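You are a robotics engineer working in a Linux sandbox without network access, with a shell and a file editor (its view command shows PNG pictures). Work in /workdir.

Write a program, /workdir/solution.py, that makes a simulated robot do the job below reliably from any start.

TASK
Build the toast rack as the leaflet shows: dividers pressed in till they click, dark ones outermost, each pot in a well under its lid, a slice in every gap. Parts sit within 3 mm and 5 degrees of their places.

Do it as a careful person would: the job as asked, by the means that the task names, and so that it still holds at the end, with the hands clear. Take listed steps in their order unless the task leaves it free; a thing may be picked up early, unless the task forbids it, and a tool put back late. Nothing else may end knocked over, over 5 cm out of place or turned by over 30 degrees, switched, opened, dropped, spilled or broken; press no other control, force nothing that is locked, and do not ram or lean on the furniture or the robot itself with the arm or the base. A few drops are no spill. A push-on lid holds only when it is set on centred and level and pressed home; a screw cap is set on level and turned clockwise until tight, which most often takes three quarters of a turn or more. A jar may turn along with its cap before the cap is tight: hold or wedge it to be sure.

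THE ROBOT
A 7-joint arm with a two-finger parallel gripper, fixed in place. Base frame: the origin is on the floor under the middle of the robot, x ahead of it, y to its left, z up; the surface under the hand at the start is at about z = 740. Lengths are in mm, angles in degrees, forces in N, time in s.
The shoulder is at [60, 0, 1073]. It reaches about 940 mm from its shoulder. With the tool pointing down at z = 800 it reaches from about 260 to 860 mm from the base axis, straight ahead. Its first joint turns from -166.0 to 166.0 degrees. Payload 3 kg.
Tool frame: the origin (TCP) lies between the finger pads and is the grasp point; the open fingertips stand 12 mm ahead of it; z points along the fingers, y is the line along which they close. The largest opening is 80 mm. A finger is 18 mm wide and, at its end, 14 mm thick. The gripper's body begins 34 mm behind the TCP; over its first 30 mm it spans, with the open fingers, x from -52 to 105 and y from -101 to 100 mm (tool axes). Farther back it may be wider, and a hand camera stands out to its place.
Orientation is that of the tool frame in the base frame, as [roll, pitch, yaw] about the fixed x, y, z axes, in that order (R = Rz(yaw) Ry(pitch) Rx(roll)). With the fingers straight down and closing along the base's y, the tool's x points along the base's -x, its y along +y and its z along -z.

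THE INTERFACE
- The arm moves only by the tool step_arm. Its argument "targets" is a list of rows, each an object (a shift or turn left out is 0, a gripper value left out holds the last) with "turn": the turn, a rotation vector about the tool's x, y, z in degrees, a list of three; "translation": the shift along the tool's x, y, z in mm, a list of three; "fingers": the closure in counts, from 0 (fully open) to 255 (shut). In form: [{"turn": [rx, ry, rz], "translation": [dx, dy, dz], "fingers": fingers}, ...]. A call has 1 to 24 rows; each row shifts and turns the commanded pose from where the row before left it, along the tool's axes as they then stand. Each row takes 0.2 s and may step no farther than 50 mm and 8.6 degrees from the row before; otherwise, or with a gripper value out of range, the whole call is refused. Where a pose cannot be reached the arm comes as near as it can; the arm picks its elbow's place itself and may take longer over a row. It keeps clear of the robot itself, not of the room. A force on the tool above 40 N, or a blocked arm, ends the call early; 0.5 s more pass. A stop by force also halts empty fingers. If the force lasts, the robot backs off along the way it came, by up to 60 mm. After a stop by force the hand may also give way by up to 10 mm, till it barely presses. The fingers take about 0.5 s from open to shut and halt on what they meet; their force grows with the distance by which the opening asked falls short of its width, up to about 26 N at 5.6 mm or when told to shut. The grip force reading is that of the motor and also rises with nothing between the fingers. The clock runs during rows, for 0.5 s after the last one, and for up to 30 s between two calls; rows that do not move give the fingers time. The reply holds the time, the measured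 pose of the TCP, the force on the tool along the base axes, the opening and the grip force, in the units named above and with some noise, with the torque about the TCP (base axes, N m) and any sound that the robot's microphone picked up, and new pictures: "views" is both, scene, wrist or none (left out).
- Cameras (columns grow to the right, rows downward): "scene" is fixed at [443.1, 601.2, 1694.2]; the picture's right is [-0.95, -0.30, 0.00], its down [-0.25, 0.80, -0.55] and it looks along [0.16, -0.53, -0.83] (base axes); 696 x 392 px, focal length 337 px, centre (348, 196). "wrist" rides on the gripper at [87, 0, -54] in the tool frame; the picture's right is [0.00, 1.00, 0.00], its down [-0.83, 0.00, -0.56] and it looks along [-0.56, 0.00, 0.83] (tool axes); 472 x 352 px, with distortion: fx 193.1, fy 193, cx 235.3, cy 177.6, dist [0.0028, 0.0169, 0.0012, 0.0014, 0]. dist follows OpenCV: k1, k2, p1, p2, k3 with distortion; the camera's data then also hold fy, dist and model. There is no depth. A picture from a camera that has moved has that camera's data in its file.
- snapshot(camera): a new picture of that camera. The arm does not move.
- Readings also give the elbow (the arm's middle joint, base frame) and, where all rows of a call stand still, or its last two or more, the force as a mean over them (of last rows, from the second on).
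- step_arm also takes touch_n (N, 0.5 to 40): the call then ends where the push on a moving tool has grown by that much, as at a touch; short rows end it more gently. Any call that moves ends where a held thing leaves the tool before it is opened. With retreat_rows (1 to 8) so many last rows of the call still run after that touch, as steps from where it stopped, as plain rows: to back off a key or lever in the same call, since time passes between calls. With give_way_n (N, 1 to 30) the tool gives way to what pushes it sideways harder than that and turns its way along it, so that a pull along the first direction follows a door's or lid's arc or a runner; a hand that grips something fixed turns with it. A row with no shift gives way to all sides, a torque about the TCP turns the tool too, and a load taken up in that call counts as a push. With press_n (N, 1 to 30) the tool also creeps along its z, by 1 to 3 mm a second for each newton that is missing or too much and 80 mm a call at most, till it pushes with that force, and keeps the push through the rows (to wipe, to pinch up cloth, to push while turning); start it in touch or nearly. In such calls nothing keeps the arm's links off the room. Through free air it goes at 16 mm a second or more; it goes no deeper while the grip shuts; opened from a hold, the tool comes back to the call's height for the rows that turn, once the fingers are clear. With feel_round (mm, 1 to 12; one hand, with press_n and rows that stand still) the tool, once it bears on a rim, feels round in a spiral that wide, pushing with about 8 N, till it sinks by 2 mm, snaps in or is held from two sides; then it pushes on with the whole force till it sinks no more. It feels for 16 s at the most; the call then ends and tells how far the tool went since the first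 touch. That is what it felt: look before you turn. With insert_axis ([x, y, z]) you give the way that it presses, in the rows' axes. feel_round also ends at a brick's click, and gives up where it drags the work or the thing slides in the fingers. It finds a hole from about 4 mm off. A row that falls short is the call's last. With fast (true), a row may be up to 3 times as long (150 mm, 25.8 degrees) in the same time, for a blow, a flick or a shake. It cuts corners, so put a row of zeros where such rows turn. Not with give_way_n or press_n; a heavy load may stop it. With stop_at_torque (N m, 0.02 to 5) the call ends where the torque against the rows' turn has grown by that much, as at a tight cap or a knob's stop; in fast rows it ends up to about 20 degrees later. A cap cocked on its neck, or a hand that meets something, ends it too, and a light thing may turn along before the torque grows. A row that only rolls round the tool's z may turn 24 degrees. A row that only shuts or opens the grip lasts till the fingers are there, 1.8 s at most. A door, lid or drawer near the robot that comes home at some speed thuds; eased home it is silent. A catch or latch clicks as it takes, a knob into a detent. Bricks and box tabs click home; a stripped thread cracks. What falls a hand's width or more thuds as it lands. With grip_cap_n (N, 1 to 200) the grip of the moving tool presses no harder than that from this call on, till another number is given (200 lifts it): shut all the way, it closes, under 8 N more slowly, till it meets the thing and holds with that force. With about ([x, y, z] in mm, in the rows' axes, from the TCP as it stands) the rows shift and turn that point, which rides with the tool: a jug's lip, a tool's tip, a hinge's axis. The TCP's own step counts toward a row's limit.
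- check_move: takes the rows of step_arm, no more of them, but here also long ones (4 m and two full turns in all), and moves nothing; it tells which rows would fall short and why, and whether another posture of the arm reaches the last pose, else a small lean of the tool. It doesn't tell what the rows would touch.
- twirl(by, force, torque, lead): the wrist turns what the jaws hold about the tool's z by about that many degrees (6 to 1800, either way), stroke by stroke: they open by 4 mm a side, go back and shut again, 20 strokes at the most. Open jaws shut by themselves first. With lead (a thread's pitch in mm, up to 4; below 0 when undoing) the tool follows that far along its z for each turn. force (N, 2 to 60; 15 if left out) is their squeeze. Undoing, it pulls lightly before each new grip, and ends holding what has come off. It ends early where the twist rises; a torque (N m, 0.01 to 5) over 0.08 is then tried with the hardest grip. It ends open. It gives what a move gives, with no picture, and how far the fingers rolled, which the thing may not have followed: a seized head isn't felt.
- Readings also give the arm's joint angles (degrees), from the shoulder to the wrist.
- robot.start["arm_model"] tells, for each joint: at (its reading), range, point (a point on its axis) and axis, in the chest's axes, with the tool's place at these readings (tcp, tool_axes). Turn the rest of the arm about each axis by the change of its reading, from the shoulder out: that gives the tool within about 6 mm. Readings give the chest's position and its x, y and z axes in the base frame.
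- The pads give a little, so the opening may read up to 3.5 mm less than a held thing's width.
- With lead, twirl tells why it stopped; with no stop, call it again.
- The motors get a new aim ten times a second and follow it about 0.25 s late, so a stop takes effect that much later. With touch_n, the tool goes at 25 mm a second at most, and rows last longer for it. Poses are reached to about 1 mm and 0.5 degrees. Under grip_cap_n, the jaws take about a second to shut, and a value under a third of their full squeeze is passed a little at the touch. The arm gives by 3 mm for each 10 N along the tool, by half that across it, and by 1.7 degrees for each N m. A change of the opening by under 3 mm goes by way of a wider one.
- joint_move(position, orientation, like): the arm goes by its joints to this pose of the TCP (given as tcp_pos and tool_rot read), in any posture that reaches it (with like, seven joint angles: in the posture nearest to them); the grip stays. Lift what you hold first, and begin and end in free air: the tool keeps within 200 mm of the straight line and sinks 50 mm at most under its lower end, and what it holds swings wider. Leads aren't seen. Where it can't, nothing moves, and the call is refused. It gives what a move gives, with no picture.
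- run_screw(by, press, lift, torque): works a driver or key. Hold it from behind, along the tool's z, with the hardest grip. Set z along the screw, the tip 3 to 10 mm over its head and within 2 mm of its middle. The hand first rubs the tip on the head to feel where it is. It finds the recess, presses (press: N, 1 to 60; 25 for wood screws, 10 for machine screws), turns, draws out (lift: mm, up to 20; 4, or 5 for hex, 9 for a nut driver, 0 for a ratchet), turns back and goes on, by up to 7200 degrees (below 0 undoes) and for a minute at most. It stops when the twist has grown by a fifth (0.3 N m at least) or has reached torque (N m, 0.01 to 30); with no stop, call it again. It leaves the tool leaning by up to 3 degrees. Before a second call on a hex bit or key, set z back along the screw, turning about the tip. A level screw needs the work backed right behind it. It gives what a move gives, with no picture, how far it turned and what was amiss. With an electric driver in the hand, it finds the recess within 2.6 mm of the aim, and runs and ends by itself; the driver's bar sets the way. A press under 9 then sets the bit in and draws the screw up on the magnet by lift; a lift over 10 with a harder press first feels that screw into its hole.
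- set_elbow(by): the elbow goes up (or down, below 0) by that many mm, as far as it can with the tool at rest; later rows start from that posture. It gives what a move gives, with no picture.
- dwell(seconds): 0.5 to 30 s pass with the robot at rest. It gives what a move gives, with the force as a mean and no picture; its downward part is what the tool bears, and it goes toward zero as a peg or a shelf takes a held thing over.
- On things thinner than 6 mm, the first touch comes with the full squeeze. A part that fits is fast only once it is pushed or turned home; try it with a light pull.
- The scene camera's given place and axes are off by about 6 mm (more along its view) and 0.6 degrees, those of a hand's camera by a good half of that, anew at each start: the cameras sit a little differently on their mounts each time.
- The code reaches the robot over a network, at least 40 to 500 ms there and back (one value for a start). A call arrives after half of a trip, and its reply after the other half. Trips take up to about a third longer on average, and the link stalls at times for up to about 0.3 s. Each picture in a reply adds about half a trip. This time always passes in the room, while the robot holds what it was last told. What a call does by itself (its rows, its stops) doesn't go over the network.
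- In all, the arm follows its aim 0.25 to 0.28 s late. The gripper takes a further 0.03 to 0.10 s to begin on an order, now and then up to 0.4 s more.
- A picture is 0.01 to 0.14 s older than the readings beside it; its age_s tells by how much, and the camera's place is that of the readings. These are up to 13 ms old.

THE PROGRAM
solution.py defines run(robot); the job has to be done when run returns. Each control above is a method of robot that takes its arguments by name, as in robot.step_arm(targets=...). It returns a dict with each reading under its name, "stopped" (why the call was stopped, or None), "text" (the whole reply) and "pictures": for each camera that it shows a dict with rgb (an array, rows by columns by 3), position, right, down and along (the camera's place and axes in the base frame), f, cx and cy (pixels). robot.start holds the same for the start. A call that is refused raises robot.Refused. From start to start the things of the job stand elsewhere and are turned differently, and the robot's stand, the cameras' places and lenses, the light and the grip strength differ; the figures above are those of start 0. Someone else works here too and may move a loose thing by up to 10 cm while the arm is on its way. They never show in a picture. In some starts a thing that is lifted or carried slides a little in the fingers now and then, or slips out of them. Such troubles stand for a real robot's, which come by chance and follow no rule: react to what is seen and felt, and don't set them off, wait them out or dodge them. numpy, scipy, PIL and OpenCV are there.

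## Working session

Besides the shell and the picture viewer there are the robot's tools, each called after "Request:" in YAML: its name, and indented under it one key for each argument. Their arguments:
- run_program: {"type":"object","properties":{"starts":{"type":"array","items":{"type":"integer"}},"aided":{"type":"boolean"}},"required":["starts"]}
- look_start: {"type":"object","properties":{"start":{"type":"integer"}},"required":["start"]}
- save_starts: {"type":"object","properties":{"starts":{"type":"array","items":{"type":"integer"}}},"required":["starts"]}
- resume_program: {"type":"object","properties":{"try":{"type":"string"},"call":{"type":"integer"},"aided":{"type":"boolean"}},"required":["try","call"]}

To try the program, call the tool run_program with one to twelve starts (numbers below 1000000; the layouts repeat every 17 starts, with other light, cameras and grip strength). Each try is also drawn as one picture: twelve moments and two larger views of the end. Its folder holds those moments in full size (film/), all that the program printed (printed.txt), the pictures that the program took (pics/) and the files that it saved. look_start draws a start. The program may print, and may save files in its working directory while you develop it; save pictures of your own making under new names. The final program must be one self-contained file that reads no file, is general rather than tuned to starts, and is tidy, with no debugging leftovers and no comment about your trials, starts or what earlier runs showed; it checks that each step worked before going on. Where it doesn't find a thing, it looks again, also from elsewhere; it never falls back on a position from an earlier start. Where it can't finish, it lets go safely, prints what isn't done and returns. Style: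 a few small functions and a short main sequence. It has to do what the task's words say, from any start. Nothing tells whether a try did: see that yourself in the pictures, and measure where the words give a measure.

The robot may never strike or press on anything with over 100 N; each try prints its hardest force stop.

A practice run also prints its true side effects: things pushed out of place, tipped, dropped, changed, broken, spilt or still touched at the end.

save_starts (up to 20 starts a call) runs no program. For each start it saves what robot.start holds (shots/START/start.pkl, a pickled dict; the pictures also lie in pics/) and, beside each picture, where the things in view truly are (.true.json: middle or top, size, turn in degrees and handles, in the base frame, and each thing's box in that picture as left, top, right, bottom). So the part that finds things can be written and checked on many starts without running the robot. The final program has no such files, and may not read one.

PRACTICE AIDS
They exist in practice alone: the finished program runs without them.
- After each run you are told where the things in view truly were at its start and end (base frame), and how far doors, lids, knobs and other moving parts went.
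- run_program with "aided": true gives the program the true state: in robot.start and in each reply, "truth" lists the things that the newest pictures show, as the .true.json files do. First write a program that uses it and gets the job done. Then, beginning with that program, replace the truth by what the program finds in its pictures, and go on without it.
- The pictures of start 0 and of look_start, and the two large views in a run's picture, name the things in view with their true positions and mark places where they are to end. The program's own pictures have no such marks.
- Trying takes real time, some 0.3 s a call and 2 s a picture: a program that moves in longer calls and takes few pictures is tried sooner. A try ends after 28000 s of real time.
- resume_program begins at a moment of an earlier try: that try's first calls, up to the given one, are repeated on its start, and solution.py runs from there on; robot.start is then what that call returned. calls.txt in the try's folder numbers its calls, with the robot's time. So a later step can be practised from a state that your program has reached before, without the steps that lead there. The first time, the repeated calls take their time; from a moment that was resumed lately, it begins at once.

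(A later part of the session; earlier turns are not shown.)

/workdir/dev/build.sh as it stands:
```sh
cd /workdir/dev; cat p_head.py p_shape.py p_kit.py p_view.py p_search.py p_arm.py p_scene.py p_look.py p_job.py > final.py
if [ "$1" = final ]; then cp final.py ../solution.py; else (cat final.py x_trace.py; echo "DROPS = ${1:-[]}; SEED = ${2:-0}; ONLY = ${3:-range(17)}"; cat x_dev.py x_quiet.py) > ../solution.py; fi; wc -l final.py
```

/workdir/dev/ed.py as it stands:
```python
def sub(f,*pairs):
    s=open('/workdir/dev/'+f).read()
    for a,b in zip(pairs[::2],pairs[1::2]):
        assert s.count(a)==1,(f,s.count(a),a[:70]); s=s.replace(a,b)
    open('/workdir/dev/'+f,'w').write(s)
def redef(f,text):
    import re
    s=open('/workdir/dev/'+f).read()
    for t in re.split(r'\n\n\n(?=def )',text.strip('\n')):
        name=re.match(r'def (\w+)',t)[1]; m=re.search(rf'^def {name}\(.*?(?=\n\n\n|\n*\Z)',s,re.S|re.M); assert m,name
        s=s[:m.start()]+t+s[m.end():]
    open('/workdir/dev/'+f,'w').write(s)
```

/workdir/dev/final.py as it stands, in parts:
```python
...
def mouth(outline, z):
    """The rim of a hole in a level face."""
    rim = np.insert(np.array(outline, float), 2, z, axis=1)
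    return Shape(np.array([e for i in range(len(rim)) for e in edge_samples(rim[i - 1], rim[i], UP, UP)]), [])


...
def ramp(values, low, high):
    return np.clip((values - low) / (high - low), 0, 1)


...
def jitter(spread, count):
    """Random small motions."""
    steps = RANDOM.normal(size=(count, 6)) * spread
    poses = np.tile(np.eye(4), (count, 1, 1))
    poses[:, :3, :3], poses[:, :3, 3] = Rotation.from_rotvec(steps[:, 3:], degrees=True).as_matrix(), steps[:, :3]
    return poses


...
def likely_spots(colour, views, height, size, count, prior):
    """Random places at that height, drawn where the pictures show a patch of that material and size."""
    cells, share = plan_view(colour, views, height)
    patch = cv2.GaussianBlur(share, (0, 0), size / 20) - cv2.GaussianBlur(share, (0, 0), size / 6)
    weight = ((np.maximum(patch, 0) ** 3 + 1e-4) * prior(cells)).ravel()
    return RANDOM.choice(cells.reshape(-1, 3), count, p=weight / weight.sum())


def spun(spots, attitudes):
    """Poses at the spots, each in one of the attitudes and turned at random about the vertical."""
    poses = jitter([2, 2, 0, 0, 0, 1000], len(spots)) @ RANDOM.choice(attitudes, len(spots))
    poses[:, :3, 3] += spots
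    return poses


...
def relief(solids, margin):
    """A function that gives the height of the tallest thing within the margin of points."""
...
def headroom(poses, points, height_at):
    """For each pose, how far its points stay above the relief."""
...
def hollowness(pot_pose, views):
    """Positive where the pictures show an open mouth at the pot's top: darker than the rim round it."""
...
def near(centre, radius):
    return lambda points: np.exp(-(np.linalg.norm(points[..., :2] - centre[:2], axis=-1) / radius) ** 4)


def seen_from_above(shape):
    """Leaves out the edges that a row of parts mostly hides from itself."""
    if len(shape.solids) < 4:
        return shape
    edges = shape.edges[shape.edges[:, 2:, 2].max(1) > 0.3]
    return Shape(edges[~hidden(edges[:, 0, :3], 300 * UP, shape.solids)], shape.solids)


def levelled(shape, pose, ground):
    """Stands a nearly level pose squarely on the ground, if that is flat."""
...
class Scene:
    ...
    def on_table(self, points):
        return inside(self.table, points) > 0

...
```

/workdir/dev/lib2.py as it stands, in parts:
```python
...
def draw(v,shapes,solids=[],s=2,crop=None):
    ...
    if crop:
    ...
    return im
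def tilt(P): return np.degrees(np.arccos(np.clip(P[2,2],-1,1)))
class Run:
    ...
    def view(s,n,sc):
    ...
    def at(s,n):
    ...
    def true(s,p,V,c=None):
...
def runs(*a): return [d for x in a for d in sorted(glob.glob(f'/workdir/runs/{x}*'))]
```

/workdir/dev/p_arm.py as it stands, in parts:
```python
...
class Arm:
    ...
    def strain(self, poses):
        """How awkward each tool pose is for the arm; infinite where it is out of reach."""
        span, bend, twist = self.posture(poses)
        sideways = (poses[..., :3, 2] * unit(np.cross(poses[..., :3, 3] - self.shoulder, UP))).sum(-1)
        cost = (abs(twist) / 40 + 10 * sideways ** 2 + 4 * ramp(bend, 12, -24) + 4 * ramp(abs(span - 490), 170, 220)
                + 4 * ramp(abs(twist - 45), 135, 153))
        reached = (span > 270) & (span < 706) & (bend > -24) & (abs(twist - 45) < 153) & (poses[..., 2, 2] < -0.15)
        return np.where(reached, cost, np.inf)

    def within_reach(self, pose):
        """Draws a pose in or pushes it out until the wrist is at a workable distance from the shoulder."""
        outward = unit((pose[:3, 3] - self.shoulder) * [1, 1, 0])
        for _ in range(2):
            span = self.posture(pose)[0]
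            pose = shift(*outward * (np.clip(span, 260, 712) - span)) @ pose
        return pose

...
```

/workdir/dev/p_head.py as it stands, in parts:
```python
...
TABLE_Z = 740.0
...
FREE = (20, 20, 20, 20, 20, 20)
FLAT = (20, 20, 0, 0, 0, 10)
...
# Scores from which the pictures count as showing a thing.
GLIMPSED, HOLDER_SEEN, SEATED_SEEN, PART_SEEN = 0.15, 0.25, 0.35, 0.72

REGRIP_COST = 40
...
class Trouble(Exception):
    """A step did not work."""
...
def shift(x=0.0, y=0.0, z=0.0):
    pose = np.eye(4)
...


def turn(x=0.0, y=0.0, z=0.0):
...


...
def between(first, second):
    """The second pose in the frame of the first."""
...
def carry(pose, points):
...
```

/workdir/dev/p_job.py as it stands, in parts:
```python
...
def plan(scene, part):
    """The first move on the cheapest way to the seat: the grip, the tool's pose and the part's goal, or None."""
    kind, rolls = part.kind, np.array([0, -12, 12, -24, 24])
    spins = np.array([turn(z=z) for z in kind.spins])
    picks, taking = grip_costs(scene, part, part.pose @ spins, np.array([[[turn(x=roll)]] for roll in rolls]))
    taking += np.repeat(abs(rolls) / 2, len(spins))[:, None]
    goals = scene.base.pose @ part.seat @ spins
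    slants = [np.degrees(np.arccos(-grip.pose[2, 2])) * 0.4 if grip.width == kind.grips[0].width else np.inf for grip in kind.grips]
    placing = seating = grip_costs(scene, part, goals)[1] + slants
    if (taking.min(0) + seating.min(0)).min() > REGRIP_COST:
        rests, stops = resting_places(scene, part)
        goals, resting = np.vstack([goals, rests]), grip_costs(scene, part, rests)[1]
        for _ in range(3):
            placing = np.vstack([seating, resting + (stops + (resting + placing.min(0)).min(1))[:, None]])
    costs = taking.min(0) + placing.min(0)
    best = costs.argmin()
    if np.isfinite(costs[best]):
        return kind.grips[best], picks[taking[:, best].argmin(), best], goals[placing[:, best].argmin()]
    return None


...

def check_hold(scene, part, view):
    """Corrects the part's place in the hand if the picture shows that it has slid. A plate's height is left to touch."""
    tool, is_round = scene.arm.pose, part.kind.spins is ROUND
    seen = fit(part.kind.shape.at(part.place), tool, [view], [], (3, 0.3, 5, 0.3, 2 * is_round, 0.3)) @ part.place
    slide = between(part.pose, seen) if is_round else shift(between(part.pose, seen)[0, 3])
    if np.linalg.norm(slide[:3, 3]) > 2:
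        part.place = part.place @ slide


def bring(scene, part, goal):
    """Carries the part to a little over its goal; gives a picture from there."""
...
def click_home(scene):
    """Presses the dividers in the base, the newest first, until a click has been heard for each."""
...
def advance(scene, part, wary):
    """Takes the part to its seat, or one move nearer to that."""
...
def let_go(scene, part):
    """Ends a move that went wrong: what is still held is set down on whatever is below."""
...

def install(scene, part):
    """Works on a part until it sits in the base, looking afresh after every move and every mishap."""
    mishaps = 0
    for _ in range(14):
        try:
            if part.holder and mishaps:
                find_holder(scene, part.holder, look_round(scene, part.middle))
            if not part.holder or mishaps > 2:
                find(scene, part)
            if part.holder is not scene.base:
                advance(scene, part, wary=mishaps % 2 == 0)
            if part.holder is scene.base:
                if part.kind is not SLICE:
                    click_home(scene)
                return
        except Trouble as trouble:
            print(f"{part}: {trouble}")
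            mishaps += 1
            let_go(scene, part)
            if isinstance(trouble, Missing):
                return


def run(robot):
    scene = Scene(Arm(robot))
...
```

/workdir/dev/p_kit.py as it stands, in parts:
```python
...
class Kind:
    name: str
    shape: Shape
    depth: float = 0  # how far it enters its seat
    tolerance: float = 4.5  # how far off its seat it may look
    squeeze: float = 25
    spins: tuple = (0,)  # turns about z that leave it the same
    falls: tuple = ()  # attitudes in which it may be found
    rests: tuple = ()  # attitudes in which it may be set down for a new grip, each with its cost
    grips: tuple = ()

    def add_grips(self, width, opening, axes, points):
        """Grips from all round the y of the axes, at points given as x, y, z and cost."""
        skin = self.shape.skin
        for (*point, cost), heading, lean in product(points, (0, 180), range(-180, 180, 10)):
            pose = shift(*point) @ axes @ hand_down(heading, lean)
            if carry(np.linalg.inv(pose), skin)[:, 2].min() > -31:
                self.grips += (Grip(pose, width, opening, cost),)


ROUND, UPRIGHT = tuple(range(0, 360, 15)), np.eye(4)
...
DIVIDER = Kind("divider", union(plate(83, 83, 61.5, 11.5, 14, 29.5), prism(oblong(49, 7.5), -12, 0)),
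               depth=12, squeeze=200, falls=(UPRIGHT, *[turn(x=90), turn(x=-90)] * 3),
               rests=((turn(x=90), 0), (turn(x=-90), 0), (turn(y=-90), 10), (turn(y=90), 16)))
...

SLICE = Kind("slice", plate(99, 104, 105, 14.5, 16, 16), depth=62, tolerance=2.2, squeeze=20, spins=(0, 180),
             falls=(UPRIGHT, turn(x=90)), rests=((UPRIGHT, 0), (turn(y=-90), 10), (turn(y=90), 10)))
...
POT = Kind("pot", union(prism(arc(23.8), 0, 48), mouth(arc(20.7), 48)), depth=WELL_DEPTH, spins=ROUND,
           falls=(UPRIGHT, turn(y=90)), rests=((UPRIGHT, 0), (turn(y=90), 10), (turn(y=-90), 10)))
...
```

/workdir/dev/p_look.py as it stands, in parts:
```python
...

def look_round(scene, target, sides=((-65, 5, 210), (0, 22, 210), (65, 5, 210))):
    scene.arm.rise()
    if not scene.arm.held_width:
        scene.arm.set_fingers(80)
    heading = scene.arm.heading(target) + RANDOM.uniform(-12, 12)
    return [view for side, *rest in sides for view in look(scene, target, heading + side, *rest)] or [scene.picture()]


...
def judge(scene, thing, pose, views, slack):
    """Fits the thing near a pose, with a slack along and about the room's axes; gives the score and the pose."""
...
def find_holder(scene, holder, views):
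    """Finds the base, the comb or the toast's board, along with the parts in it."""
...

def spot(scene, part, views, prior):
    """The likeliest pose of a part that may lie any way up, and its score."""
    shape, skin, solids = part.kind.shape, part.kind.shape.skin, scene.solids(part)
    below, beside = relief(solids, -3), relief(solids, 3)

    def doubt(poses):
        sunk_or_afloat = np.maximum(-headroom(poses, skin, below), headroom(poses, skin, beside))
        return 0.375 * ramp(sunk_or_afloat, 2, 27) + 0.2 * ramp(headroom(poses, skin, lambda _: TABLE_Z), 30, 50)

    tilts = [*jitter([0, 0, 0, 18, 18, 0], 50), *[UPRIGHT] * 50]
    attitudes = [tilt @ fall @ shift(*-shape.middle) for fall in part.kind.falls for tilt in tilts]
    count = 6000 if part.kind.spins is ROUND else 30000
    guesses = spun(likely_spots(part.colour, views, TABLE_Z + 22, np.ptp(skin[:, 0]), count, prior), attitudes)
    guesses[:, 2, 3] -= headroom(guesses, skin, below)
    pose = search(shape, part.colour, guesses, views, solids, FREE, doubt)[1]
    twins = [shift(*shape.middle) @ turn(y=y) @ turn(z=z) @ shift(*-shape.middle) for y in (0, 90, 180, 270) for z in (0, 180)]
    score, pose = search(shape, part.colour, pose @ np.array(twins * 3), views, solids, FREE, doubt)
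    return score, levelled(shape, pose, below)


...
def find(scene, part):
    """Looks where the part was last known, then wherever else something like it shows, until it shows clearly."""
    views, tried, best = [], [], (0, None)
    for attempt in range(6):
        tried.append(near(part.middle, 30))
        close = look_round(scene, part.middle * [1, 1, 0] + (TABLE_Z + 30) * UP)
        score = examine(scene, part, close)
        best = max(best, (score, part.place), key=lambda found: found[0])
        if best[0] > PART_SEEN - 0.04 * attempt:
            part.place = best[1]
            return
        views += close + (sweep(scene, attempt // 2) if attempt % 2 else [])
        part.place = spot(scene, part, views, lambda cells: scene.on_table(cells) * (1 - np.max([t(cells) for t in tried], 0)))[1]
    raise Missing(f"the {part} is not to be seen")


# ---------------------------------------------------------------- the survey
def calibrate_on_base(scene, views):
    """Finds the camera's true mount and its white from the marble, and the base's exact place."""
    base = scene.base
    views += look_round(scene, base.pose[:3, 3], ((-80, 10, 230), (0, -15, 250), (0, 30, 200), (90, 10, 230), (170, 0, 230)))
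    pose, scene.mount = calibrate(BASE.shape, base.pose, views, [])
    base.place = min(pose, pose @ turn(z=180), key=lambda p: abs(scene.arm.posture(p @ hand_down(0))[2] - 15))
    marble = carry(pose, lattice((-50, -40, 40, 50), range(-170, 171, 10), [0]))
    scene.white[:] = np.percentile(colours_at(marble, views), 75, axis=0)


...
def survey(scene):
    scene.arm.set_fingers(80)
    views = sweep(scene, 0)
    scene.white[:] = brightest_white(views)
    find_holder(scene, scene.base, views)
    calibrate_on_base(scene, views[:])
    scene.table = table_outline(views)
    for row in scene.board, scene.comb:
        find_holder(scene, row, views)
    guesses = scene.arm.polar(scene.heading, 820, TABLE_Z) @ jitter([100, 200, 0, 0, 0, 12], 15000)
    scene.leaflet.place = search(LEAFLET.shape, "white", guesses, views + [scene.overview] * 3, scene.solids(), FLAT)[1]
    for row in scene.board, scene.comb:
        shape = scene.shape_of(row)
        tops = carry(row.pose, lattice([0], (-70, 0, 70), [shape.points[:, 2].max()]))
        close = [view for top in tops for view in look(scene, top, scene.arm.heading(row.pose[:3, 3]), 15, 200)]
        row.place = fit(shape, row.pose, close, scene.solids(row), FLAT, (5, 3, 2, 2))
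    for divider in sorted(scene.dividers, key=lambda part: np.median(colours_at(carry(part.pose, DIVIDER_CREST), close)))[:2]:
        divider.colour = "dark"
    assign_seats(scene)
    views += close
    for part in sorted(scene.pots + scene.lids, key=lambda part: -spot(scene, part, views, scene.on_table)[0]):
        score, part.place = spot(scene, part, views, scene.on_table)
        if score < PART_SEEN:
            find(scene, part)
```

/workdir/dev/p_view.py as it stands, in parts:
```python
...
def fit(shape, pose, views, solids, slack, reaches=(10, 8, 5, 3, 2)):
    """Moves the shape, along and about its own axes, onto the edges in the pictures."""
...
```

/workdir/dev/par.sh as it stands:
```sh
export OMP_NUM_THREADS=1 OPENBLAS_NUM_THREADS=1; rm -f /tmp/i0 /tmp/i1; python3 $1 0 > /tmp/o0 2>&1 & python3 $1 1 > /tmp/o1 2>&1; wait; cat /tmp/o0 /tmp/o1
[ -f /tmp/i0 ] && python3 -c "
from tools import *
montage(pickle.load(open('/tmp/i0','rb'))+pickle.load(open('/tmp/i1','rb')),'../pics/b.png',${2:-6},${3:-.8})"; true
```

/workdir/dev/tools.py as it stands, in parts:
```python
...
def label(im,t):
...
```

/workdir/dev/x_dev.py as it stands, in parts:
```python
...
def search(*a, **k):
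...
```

```bash
cd /workdir/dev; cat > e1.py <<'E'
from ed import *
sub('p_arm.py','(span > 270)','(span > 235)','np.clip(span, 260, 712)','np.clip(span, 228, 712)')
sub('p_look.py','''def spot(scene, part, views, prior):''','''def doubter(scene, part, views):
    """A function that marks down poses that are sunk in, afloat, high up or over a pot that shows open."""
    skin, solids = part.kind.shape.skin, scene.solids(part)
    below, beside = relief(solids, -3), relief(solids, 3)
    mouths = [near(pot.middle, 18) for pot in scene.pots
              if pot is not part and pot.known and hollowness(pot.pose, views) > 0.15]

    def doubt(poses):
        height = headroom(poses, skin, lambda _: TABLE_Z)
        in_a_hole = part.kind.depth * ramp(poses[:, 2, 2], 0.88, 0.94)
        off_ground = np.max([-height, -headroom(poses, skin, below) - in_a_hole, headroom(poses, skin, beside)], axis=0)
        middles = poses[:, :3] @ np.append(part.kind.shape.middle, 1)
        return 0.5 * ramp(off_ground, 2, 27) + 0.2 * ramp(height, 30, 50) + sum(mouth(middles) for mouth in mouths)

    return doubt


def spot(scene, part, views, prior):''')
redef('p_look.py','''
def spot(scene, part, views, prior, hints=()):
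    """The likeliest pose of a part that may lie any way up, and its score."""
    shape, skin, solids = part.kind.shape, part.kind.shape.skin, scene.solids(part)
    below, doubt = relief(solids, -3), doubter(scene, part, views)
    tilts = [*jitter([0, 0, 0, 18, 18, 0], 50), *[UPRIGHT] * 50]
    attitudes = [tilt @ fall @ shift(*-shape.middle) for fall in part.kind.falls for tilt in tilts]
    count = 6000 if part.kind.spins is ROUND else 30000
    guesses = spun(likely_spots(part.colour, views, TABLE_Z + 22, np.ptp(skin[:, 0]), count, prior), attitudes)
    guesses[:, 2, 3] -= headroom(guesses, skin, below)
    pose = search(shape, part.colour, guesses, views, solids, FREE, doubt)[1]
    twins = [pose @ shift(*shape.middle) @ turn(y=y) @ turn(z=z) @ shift(*-shape.middle) for y in ROUND for z in (0, 180)]
    score, pose = search(shape, part.colour, np.array([*twins, *hints * 4]), views, solids, FREE, doubt)
    return score, levelled(shape, pose, below)


def examine(scene, part, views):
    """Places the part as close pictures of its supposed place show it; gives the score."""
    seat, middle = scene.base.pose @ part.seat, part.kind.shape.middle
    score, pose = spot(scene, part, views, near(part.middle, 70), (part.pose,))
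    if part.kind is POT:
        pose = max(pose, pose @ shift(z=48) @ turn(y=180), key=lambda pot: hollowness(pot, views))
    seat_score, at_seat = judge(scene, part, seat, views, FREE)
    seat_score -= doubter(scene, part, views)(at_seat[None])[0]
    if (seat_score > max(score - 0.1, SEATED_SEEN) and at_seat[2, 2] > np.cos(np.radians(5))
            and np.linalg.norm(carry(at_seat, middle) - carry(seat, middle)) < part.kind.tolerance):
        part.place, part.holder = part.seat, scene.base
        return 1.0
    part.place, part.holder = pose, None
    return score
''')
sub('p_look.py','''        row.place = fit(shape, row.pose, close, scene.solids(row), FLAT, (5, 3, 2, 2))''','''        twins = row.pose @ np.array([shift(x) @ turn(z=z) for x in (-8, -4, 0, 4, 8) for z in (0, 180)])
        pose = search(seen_from_above(shape), row.colour, twins, close, scene.solids(row), FLAT)[1]
        row.place = fit(shape, pose, close, scene.solids(row), FLAT, (5, 3, 2, 2))''')
redef('p_job.py','''
def check_hold(scene, part, view):
    """Corrects the part's place in the hand if the picture shows that it has slid. A plate's height is left to touch."""
    is_round = part.kind.spins is ROUND
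    slack = (0.3, 0.3, 5, 0.3, 3, 0.3) if is_round else (3, 0.3, 5, 0.3, 0, 0.3)
    seen = fit(part.kind.shape.at(part.place), scene.arm.pose, [view], scene.solids(part), slack) @ part.place
    slide = between(part.pose, seen) if is_round else shift(between(part.pose, seen)[0, 3])
    if np.linalg.norm(slide[:3, 3]) > (2.5 if is_round else 2):
        part.place = part.place @ slide
''')
sub('p_job.py','''    kind, rolls = part.kind, np.array([0, -12, 12, -24, 24])
''','''    kind, leaning = part.kind, abs(part.pose[2, :3]).max() < 0.999
    rolls = np.array([0, -12, 12, -24, 24] if leaning else [0])
''')
E
python3 e1.py; cat > u6.py <<'E'
from lib2 import *
k=int(sys.argv[1]); ims=[]
for d in runs('014')[k::2]:
    r=Run(d)
    for n,e in enumerate(r.E):
        if e['tag']!='examine' or e['part']>6: continue
        sc,p,V=r.at(n); t0=time.time(); s=examine(sc,p,V); t=r.true(p,V)
        print(r.name[-1],n,p,'%.2f'%s,p.middle.round(),'err',t and (p.middle-t['centre']).round(1),'tilt',round(tilt(p.pose)),t and t['tilt'],'%.0fs'%(time.time()-t0))
        if s>.4: ims.append(label(draw(V[1],[DIVIDER.shape.at(p.pose)],sc.solids(p),s=2,crop=(260,260)),f'{r.name[-1]} {n} {s:.2f}'))
pickle.dump(ims,open(f'/tmp/i{k}','wb'))
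E
bash par.sh u6.py 7 .8 | sed 's/  */ /g'
```

```text
3 41 light divider 1.02 [511. 20. 753.] err [ 0.3 0.8 -0.1] tilt 101 100 7s
3 46 light divider 0.68 [ 300. -463. 782.] err [ 0.8 0.4 -0.5] tilt 90 90 7s
3 50 light divider 0.37 [507. 111. 782.] err [-158.2 -167.1 -6.8] tilt 15 0 7s
3 54 light divider 0.28 [ 736. -733. 762.] err [ 436.9 -270. -19.8] tilt 64 90 7s
3 58 light divider 0.35 [ 729. -730. 762.] err [ 429.8 -266.9 -19.8] tilt 70 90 7s
3 62 light divider 0.63 [ 300. -462. 782.] err [ 0.8 0.6 -0.5] tilt 90 90 7s
3 75 light divider 0.73 [658. 278. 798.] err [0.4 0.4 0.8] tilt 12 12 7s
3 79 light divider 0.68 [659. 279. 797.] err [0.5 0.5 0.5] tilt 12 12 7s
3 83 light divider 0.31 [ 741. -735. 756.] err [ 278.5 -546.1 -34.6] tilt 67 0 7s
3 87 light divider 0.66 [659. 278. 797.] err [0.6 0.4 0.3] tilt 12 12 7s
3 108 dark divider 0.76 [667. 207. 789.] err [0.6 0.8 0.2] tilt 0 0 7s
3 112 dark divider 0.42 [292. 433. 777.] err [-374.3 226.6 -12.2] tilt 0 0 7s
3 116 dark divider 0.74 [667. 207. 789.] err [ 0.5 1. -0.2] tilt 1 0 7s
3 120 dark divider 0.26 [ 215. -558. 772.] err [-451.3 -764.1 -16.7] tilt 21 0 7s
5 33 light divider 1.05 [642. 23. 771.] err [ 0.1 -0.6 -0.8] tilt 90 90 7s
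5 38 light divider 0.52 [440. 222. 782.] err [ 0.4 -0.6 -0.5] tilt 90 90 6s
5 42 light divider 0.15 [620. 401. 756.] err [-95.1 9.5 -33.2] tilt 90 0 7s
5 46 light divider 0.70 [440. 222. 782.] err [ 0.4 -0.6 -0.5] tilt 90 90 7s
5 50 light divider 0.54 [441. 222. 782.] err [ 0.8 -0.6 -0.5] tilt 90 90 6s
5 54 light divider 0.58 [441. 222. 782.] err [ 0.5 -0.7 -0.5] tilt 90 90 7s
5 67 light divider 0.60 [598. 14. 797.] err [-0.6 -1. 0.4] tilt 28 29 6s
5 71 light divider 0.25 [653. 287. 795.] err [ -62.3 -104.7 6.2] tilt 36 0 6s
5 75 light divider 0.77 [599. 14. 797.] err [-0. -0.9 0.3] tilt 28 29 6s
5 112 dark divider 0.99 [715. 316. 771.] err [ 0.4 -1.1 0.6] tilt 93 90 6s
5 117 dark divider 0.70 [ 431. -366. 782.] err [ 0.6 -0.7 -0.5] tilt 90 90 6s
5 121 dark divider 0.17 [ 246. -489. 746.] err [-184.1 -123.8 -36.2] tilt 90 90 6s
4 14 light divider 0.70 [598. -88. 784.] err [-167. -186.1 -4.8] tilt 36 0 7s
4 18 light divider 0.71 [597. -88. 785.] err [-167.7 -186.3 -4.2] tilt 36 0 7s
4 31 light divider 1.00 [ 555. -185. 791.] err [ 0.6 0.4 -1.2] tilt 0 0 7s
6 22 light divider 0.79 [520. -14. 772.] err [ 0.9 -0.9 -3.2] tilt 90 83 7s
6 27 light divider 1.03 [541. 6. 772.] err [ 0.2 -0.8 -0.2] tilt 90 90 7s
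6 32 light divider 0.89 [ 393. -499. 782.] err [ 0.6 -0.7 -0.5] tilt 90 90 7s
6 36 light divider 0.90 [ 393. -499. 782.] err [ 0.8 -0.5 -0.5] tilt 90 90 7s
6 40 light divider 0.91 [ 393. -499. 782.] err [ 0.6 -0.5 -0.5] tilt 90 90 7s
6 85 dark divider 0.81 [767. 305. 789.] err [ 1.2 0. -0.4] tilt 1 0 7s
6 89 dark divider 0.43 [491. 530. 782.] err [-274.9 225.1 -7.5] tilt 90 0 7s
6 93 dark divider 0.61 [767. 304. 789.] err [ 0.9 -0.5 0.5] tilt 1 0 7s
6 98 dark divider 0.68 [422. 365. 782.] err [ 0.3 1.4 -0.5] tilt 90 90 7s
```

View /workdir/pics/b.png

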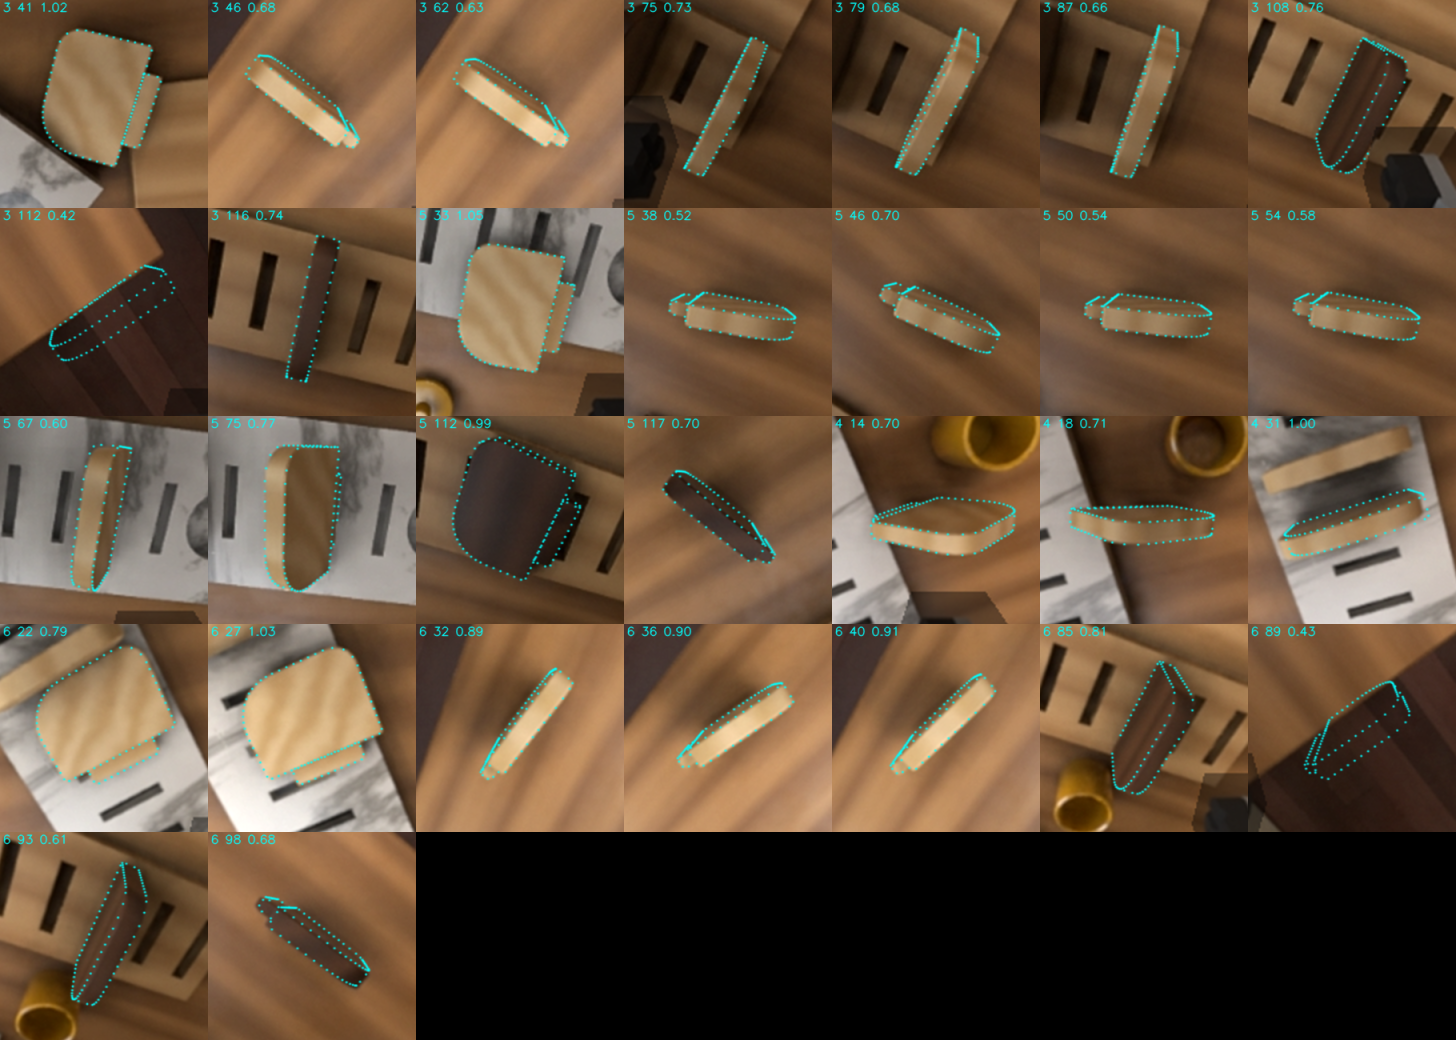

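```bash
cd /workdir/dev; cat > e1.py <<'E'
from ed import *
sub('p_look.py','''        return 0.5 * ramp(off_ground, 2, 27) + 0.2 * ramp(height, 30, 50) + sum(mouth(middles) for mouth in mouths)
''','''        astray = 0.3 * ~scene.on_table(middles) + sum(mouth(middles) for mouth in mouths)
        return 0.5 * ramp(off_ground, 2, 27) + 0.2 * ramp(height, 30, 50) + astray
''','sunk in, afloat, high up or over a pot that shows open','sunk in, afloat, high up, off the table or on a pot that shows open')
E
python3 e1.py; cat > u7.py <<'E'
from lib2 import *
k=int(sys.argv[1])
for d in runs('013','014')[k::2]:
    r=Run(d)
    for n,e in enumerate(r.E):
        if e['tag']=='examine' and (r.name[-1],n) in [('3',46),('5',38),('5',117),('6',32),('6',98),('3',75),('5',67),('4',14),('6',85)]:
            sc,p,V=r.at(n); m=DIVIDER.shape.middle; H=p.pose; examine(sc,p,V)
            o=[judge(sc,p,p.pose@turn(z=z),V,FREE)[0] for z in(0,180)]
            print(r.name[-1],n,np.round(o,2),'hint',between(H,p.pose)[0,0].round(2))
    n=next(i for i,e in enumerate(r.E) if e['tag']=='spot')
    sc,p,V=r.at(n); VA=[r.view(i,sc) for i in range(V[-1].n+1)]
    for vs in V,VA:
        for p in sc.pots+sc.lids: p.place=None
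        t0=time.time(); o=[]
        for p in sc.pots+sc.lids:
            s,p.place=spot(sc,p,vs,sc.on_table); t=r.true(p,VA); o.append(f"{p} {s:.2f} e{np.linalg.norm(p.middle-t['centre']):.0f} t{tilt(p.pose):.0f}" if t else f'{p} {s:.2f} {p.middle.round()}')
        print(r.name,len(vs),o,'%.0fs'%(time.time()-t0))
E
bash par.sh u7.py
```

```text
013_start2 8 ['jam pot 0.78 e1 t180', 'honey pot 0.93 e1 t180', 'jam lid 0.86 e1 t0', 'honey lid 0.87 e1 t0'] 17s
013_start2 16 ['jam pot 0.67 e1 t180', 'honey pot 0.85 e0 t180', 'jam lid 0.75 e1 t0', 'honey lid 0.85 e1 t0'] 28s
4 14 [0.7  0.59] hint -0.79
014_start4 8 ['jam pot 0.75 e6 t15', 'honey pot 0.95 e1 t180', 'jam lid 0.87 e2 t0', 'honey lid 0.96 e1 t0'] 17s
014_start4 16 ['jam pot 0.66 e5 t163', 'honey pot 1.03 e1 t180', 'jam lid 0.73 e1 t0', 'honey lid 0.81 e1 t0'] 28s
6 32 [0.89 0.79] hint 1.0
6 85 [0.79 0.69] hint 0.98
6 98 [0.74 0.71] hint 1.0
014_start6 8 ['jam pot 0.86 e4 t163', 'honey pot 0.81 e1 t180', 'jam lid 0.89 e2 t0', 'honey lid 0.74 e2 t0'] 14s
014_start6 16 ['jam pot 0.71 e1 t160', 'honey pot 0.65 e1 t180', 'jam lid 0.80 e2 t0', 'honey lid 0.86 e2 t0'] 26s
3 46 [0.67 0.61] hint 1.0
3 75 [0.73 0.63] hint 0.98
014_start3 8 ['jam pot 0.72 e3 t180', 'honey pot 0.95 e1 t180', 'jam lid 1.00 e1 t0', 'honey lid 0.61 e1 t0'] 17s
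014_start3 16 ['jam pot 0.68 e2 t180', 'honey pot 0.83 e1 t180', 'jam lid 0.86 e1 t0', 'honey lid 0.69 e1 t0'] 28s
5 38 [0.5 0.5] hint 1.0
5 67 [0.65 0.51] hint 0.99
5 117 [0.69 0.62] hint 1.0
014_start5 8 ['jam pot 0.76 e7 t165', 'honey pot 1.21 e1 t180', 'jam lid 0.91 e1 t22', 'honey lid 0.56 e547 t2'] 17s
014_start5 16 ['jam pot 0.62 e8 t165', 'honey pot 1.05 e1 t180', 'jam lid 0.80 e1 t23', 'honey lid 0.75 e1 t0'] 27s
```

```bash
cd /workdir/dev; cat > e1.py <<'E'
from ed import *
redef('p_look.py','''
def spot(scene, part, views, prior):
    """The likeliest pose of a part that may lie any way up, and its score."""
    shape, skin, solids = part.kind.shape, part.kind.shape.skin, scene.solids(part)
    below, doubt = relief(solids, -3), doubter(scene, part, views)
    tilts = [*jitter([0, 0, 0, 18, 18, 0], 50), *[UPRIGHT] * 50]
    attitudes = [tilt @ fall @ shift(*-shape.middle) for fall in part.kind.falls for tilt in tilts]
    count = 6000 if part.kind.spins is ROUND else 30000
    guesses = spun(likely_spots(part.colour, views, TABLE_Z + 22, np.ptp(skin[:, 0]), count, prior), attitudes)
    guesses[:, 2, 3] -= headroom(guesses, skin, below)
    pose = search(shape, part.colour, guesses, views, solids, FREE, doubt)[1]
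    twins = [pose @ shift(*shape.middle) @ turn(y=y) @ turn(z=z) @ shift(*-shape.middle) for y in ROUND for z in (0, 180)]
    twins += [part.pose] * 4 if part.known else []
    score, pose = search(shape, part.colour, np.array(twins), views, solids, FREE, doubt)
    if part.kind is POT:
        pose = max(pose, pose @ shift(z=48) @ turn(y=180), key=lambda pot: hollowness(pot, views))
    return score, levelled(shape, pose, below)


def examine(scene, part, views):
    """Places the part as close pictures of its supposed place show it; gives the score."""
    seat, middle = scene.base.pose @ part.seat, part.kind.shape.middle
    score, pose = spot(scene, part, views, near(part.middle, 70))
    seat_score, at_seat = judge(scene, part, seat, views, FREE)
    seat_score -= doubter(scene, part, views)(at_seat[None])[0]
    if (seat_score > max(score - 0.15, SEATED_SEEN) and at_seat[2, 2] > np.cos(np.radians(5))
            and np.linalg.norm(carry(at_seat, middle) - carry(seat, middle)) < part.kind.tolerance):
        part.place, part.holder = part.seat, scene.base
        return 1.0
    part.place, part.holder = pose, None
    return score
''')
sub('p_look.py','''        return 0.5 * ramp(off_ground, 2, 27) + 0.2 * ramp(height, 30, 50) + astray
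''','''        as_before = ramp((poses * part.pose)[:, :3, :3].sum((1, 2)), 2.6, 2.8) if part.known else 0
        return 0.5 * ramp(off_ground, 2, 27) + 0.2 * ramp(height, 30, 50) + astray - 0.06 * as_before
''','PART_SEEN - 0.04 * attempt','part.kind.clear - 0.03 * attempt',
'''    calibrate_on_base(scene, views[:])
''','''    of_base = look_round(scene, scene.base.pose[:3, 3], ALL_ROUND)
    calibrate_on_base(scene, views + of_base)
''','''    views += look_round(scene, base.pose[:3, 3], ((-80, 10, 230), (0, -15, 250), (0, 30, 200), (90, 10, 230), (170, 0, 230)))
''','','''    views += close
    for part in sorted(scene.pots + scene.lids, key=lambda part: -spot(scene, part, views, scene.on_table)[0]):
        score, part.place = spot(scene, part, views, scene.on_table)
        if score < PART_SEEN:
            find(scene, part)''','''    for part in scene.pots + scene.lids:
        score, part.place = spot(scene, part, views + of_base + close, scene.on_table)
        if score < part.kind.clear - 0.1:
            with suppress(Missing):
                find(scene, part)''','sides=((-65, 5, 210), (0, 22, 210), (65, 5, 210))','sides=THREE_SIDES')
sub('p_head.py','GLIMPSED, HOLDER_SEEN, SEATED_SEEN, PART_SEEN = 0.15, 0.25, 0.35, 0.72\n','''GLIMPSED, HOLDER_SEEN, SEATED_SEEN = 0.15, 0.25, 0.35

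# Close looks: the camera's heading and lean, and its distance.
THREE_SIDES = (-65, 5, 210), (0, 22, 210), (65, 5, 210)
ALL_ROUND = (-80, 10, 230), (0, -15, 250), (0, 30, 200), (90, 10, 230), (170, 0, 230)
''')
sub('p_kit.py','''    squeeze: float = 25
''','''    clear: float = 0.7  # the score from which it counts as found
    squeeze: float = 25
''','depth=12, squeeze=200,','depth=12, clear=0.5, squeeze=200,','tolerance=2.2, squeeze=20,','tolerance=2.2, clear=0.5, squeeze=20,')
redef('p_job.py','''
def install(scene, part):
    """Works on a part until it sits in the base, looking afresh after every move and every mishap."""
    mishaps = 0
    for _ in range(16):
        try:
            if part.holder and mishaps:
                find_holder(scene, part.holder, look_round(scene, part.middle))
            if not part.holder or mishaps > 2:
                find(scene, part)
            if part.holder is not scene.base:
                advance(scene, part, wary=mishaps % 2 == 0)
            if part.holder is scene.base:
                if part.kind is not SLICE:
                    click_home(scene)
                return
        except Missing:
            raise
        except Trouble as trouble:
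            print(f"{part}: {trouble}")
            mishaps += 1
            let_go(scene, part)
    raise Trouble(f"the {part} cannot be brought to its place")
''')
E
python3 e1.py; bash build.sh "[]" 0 "range(17)"
```

```text
1307 final.py
```

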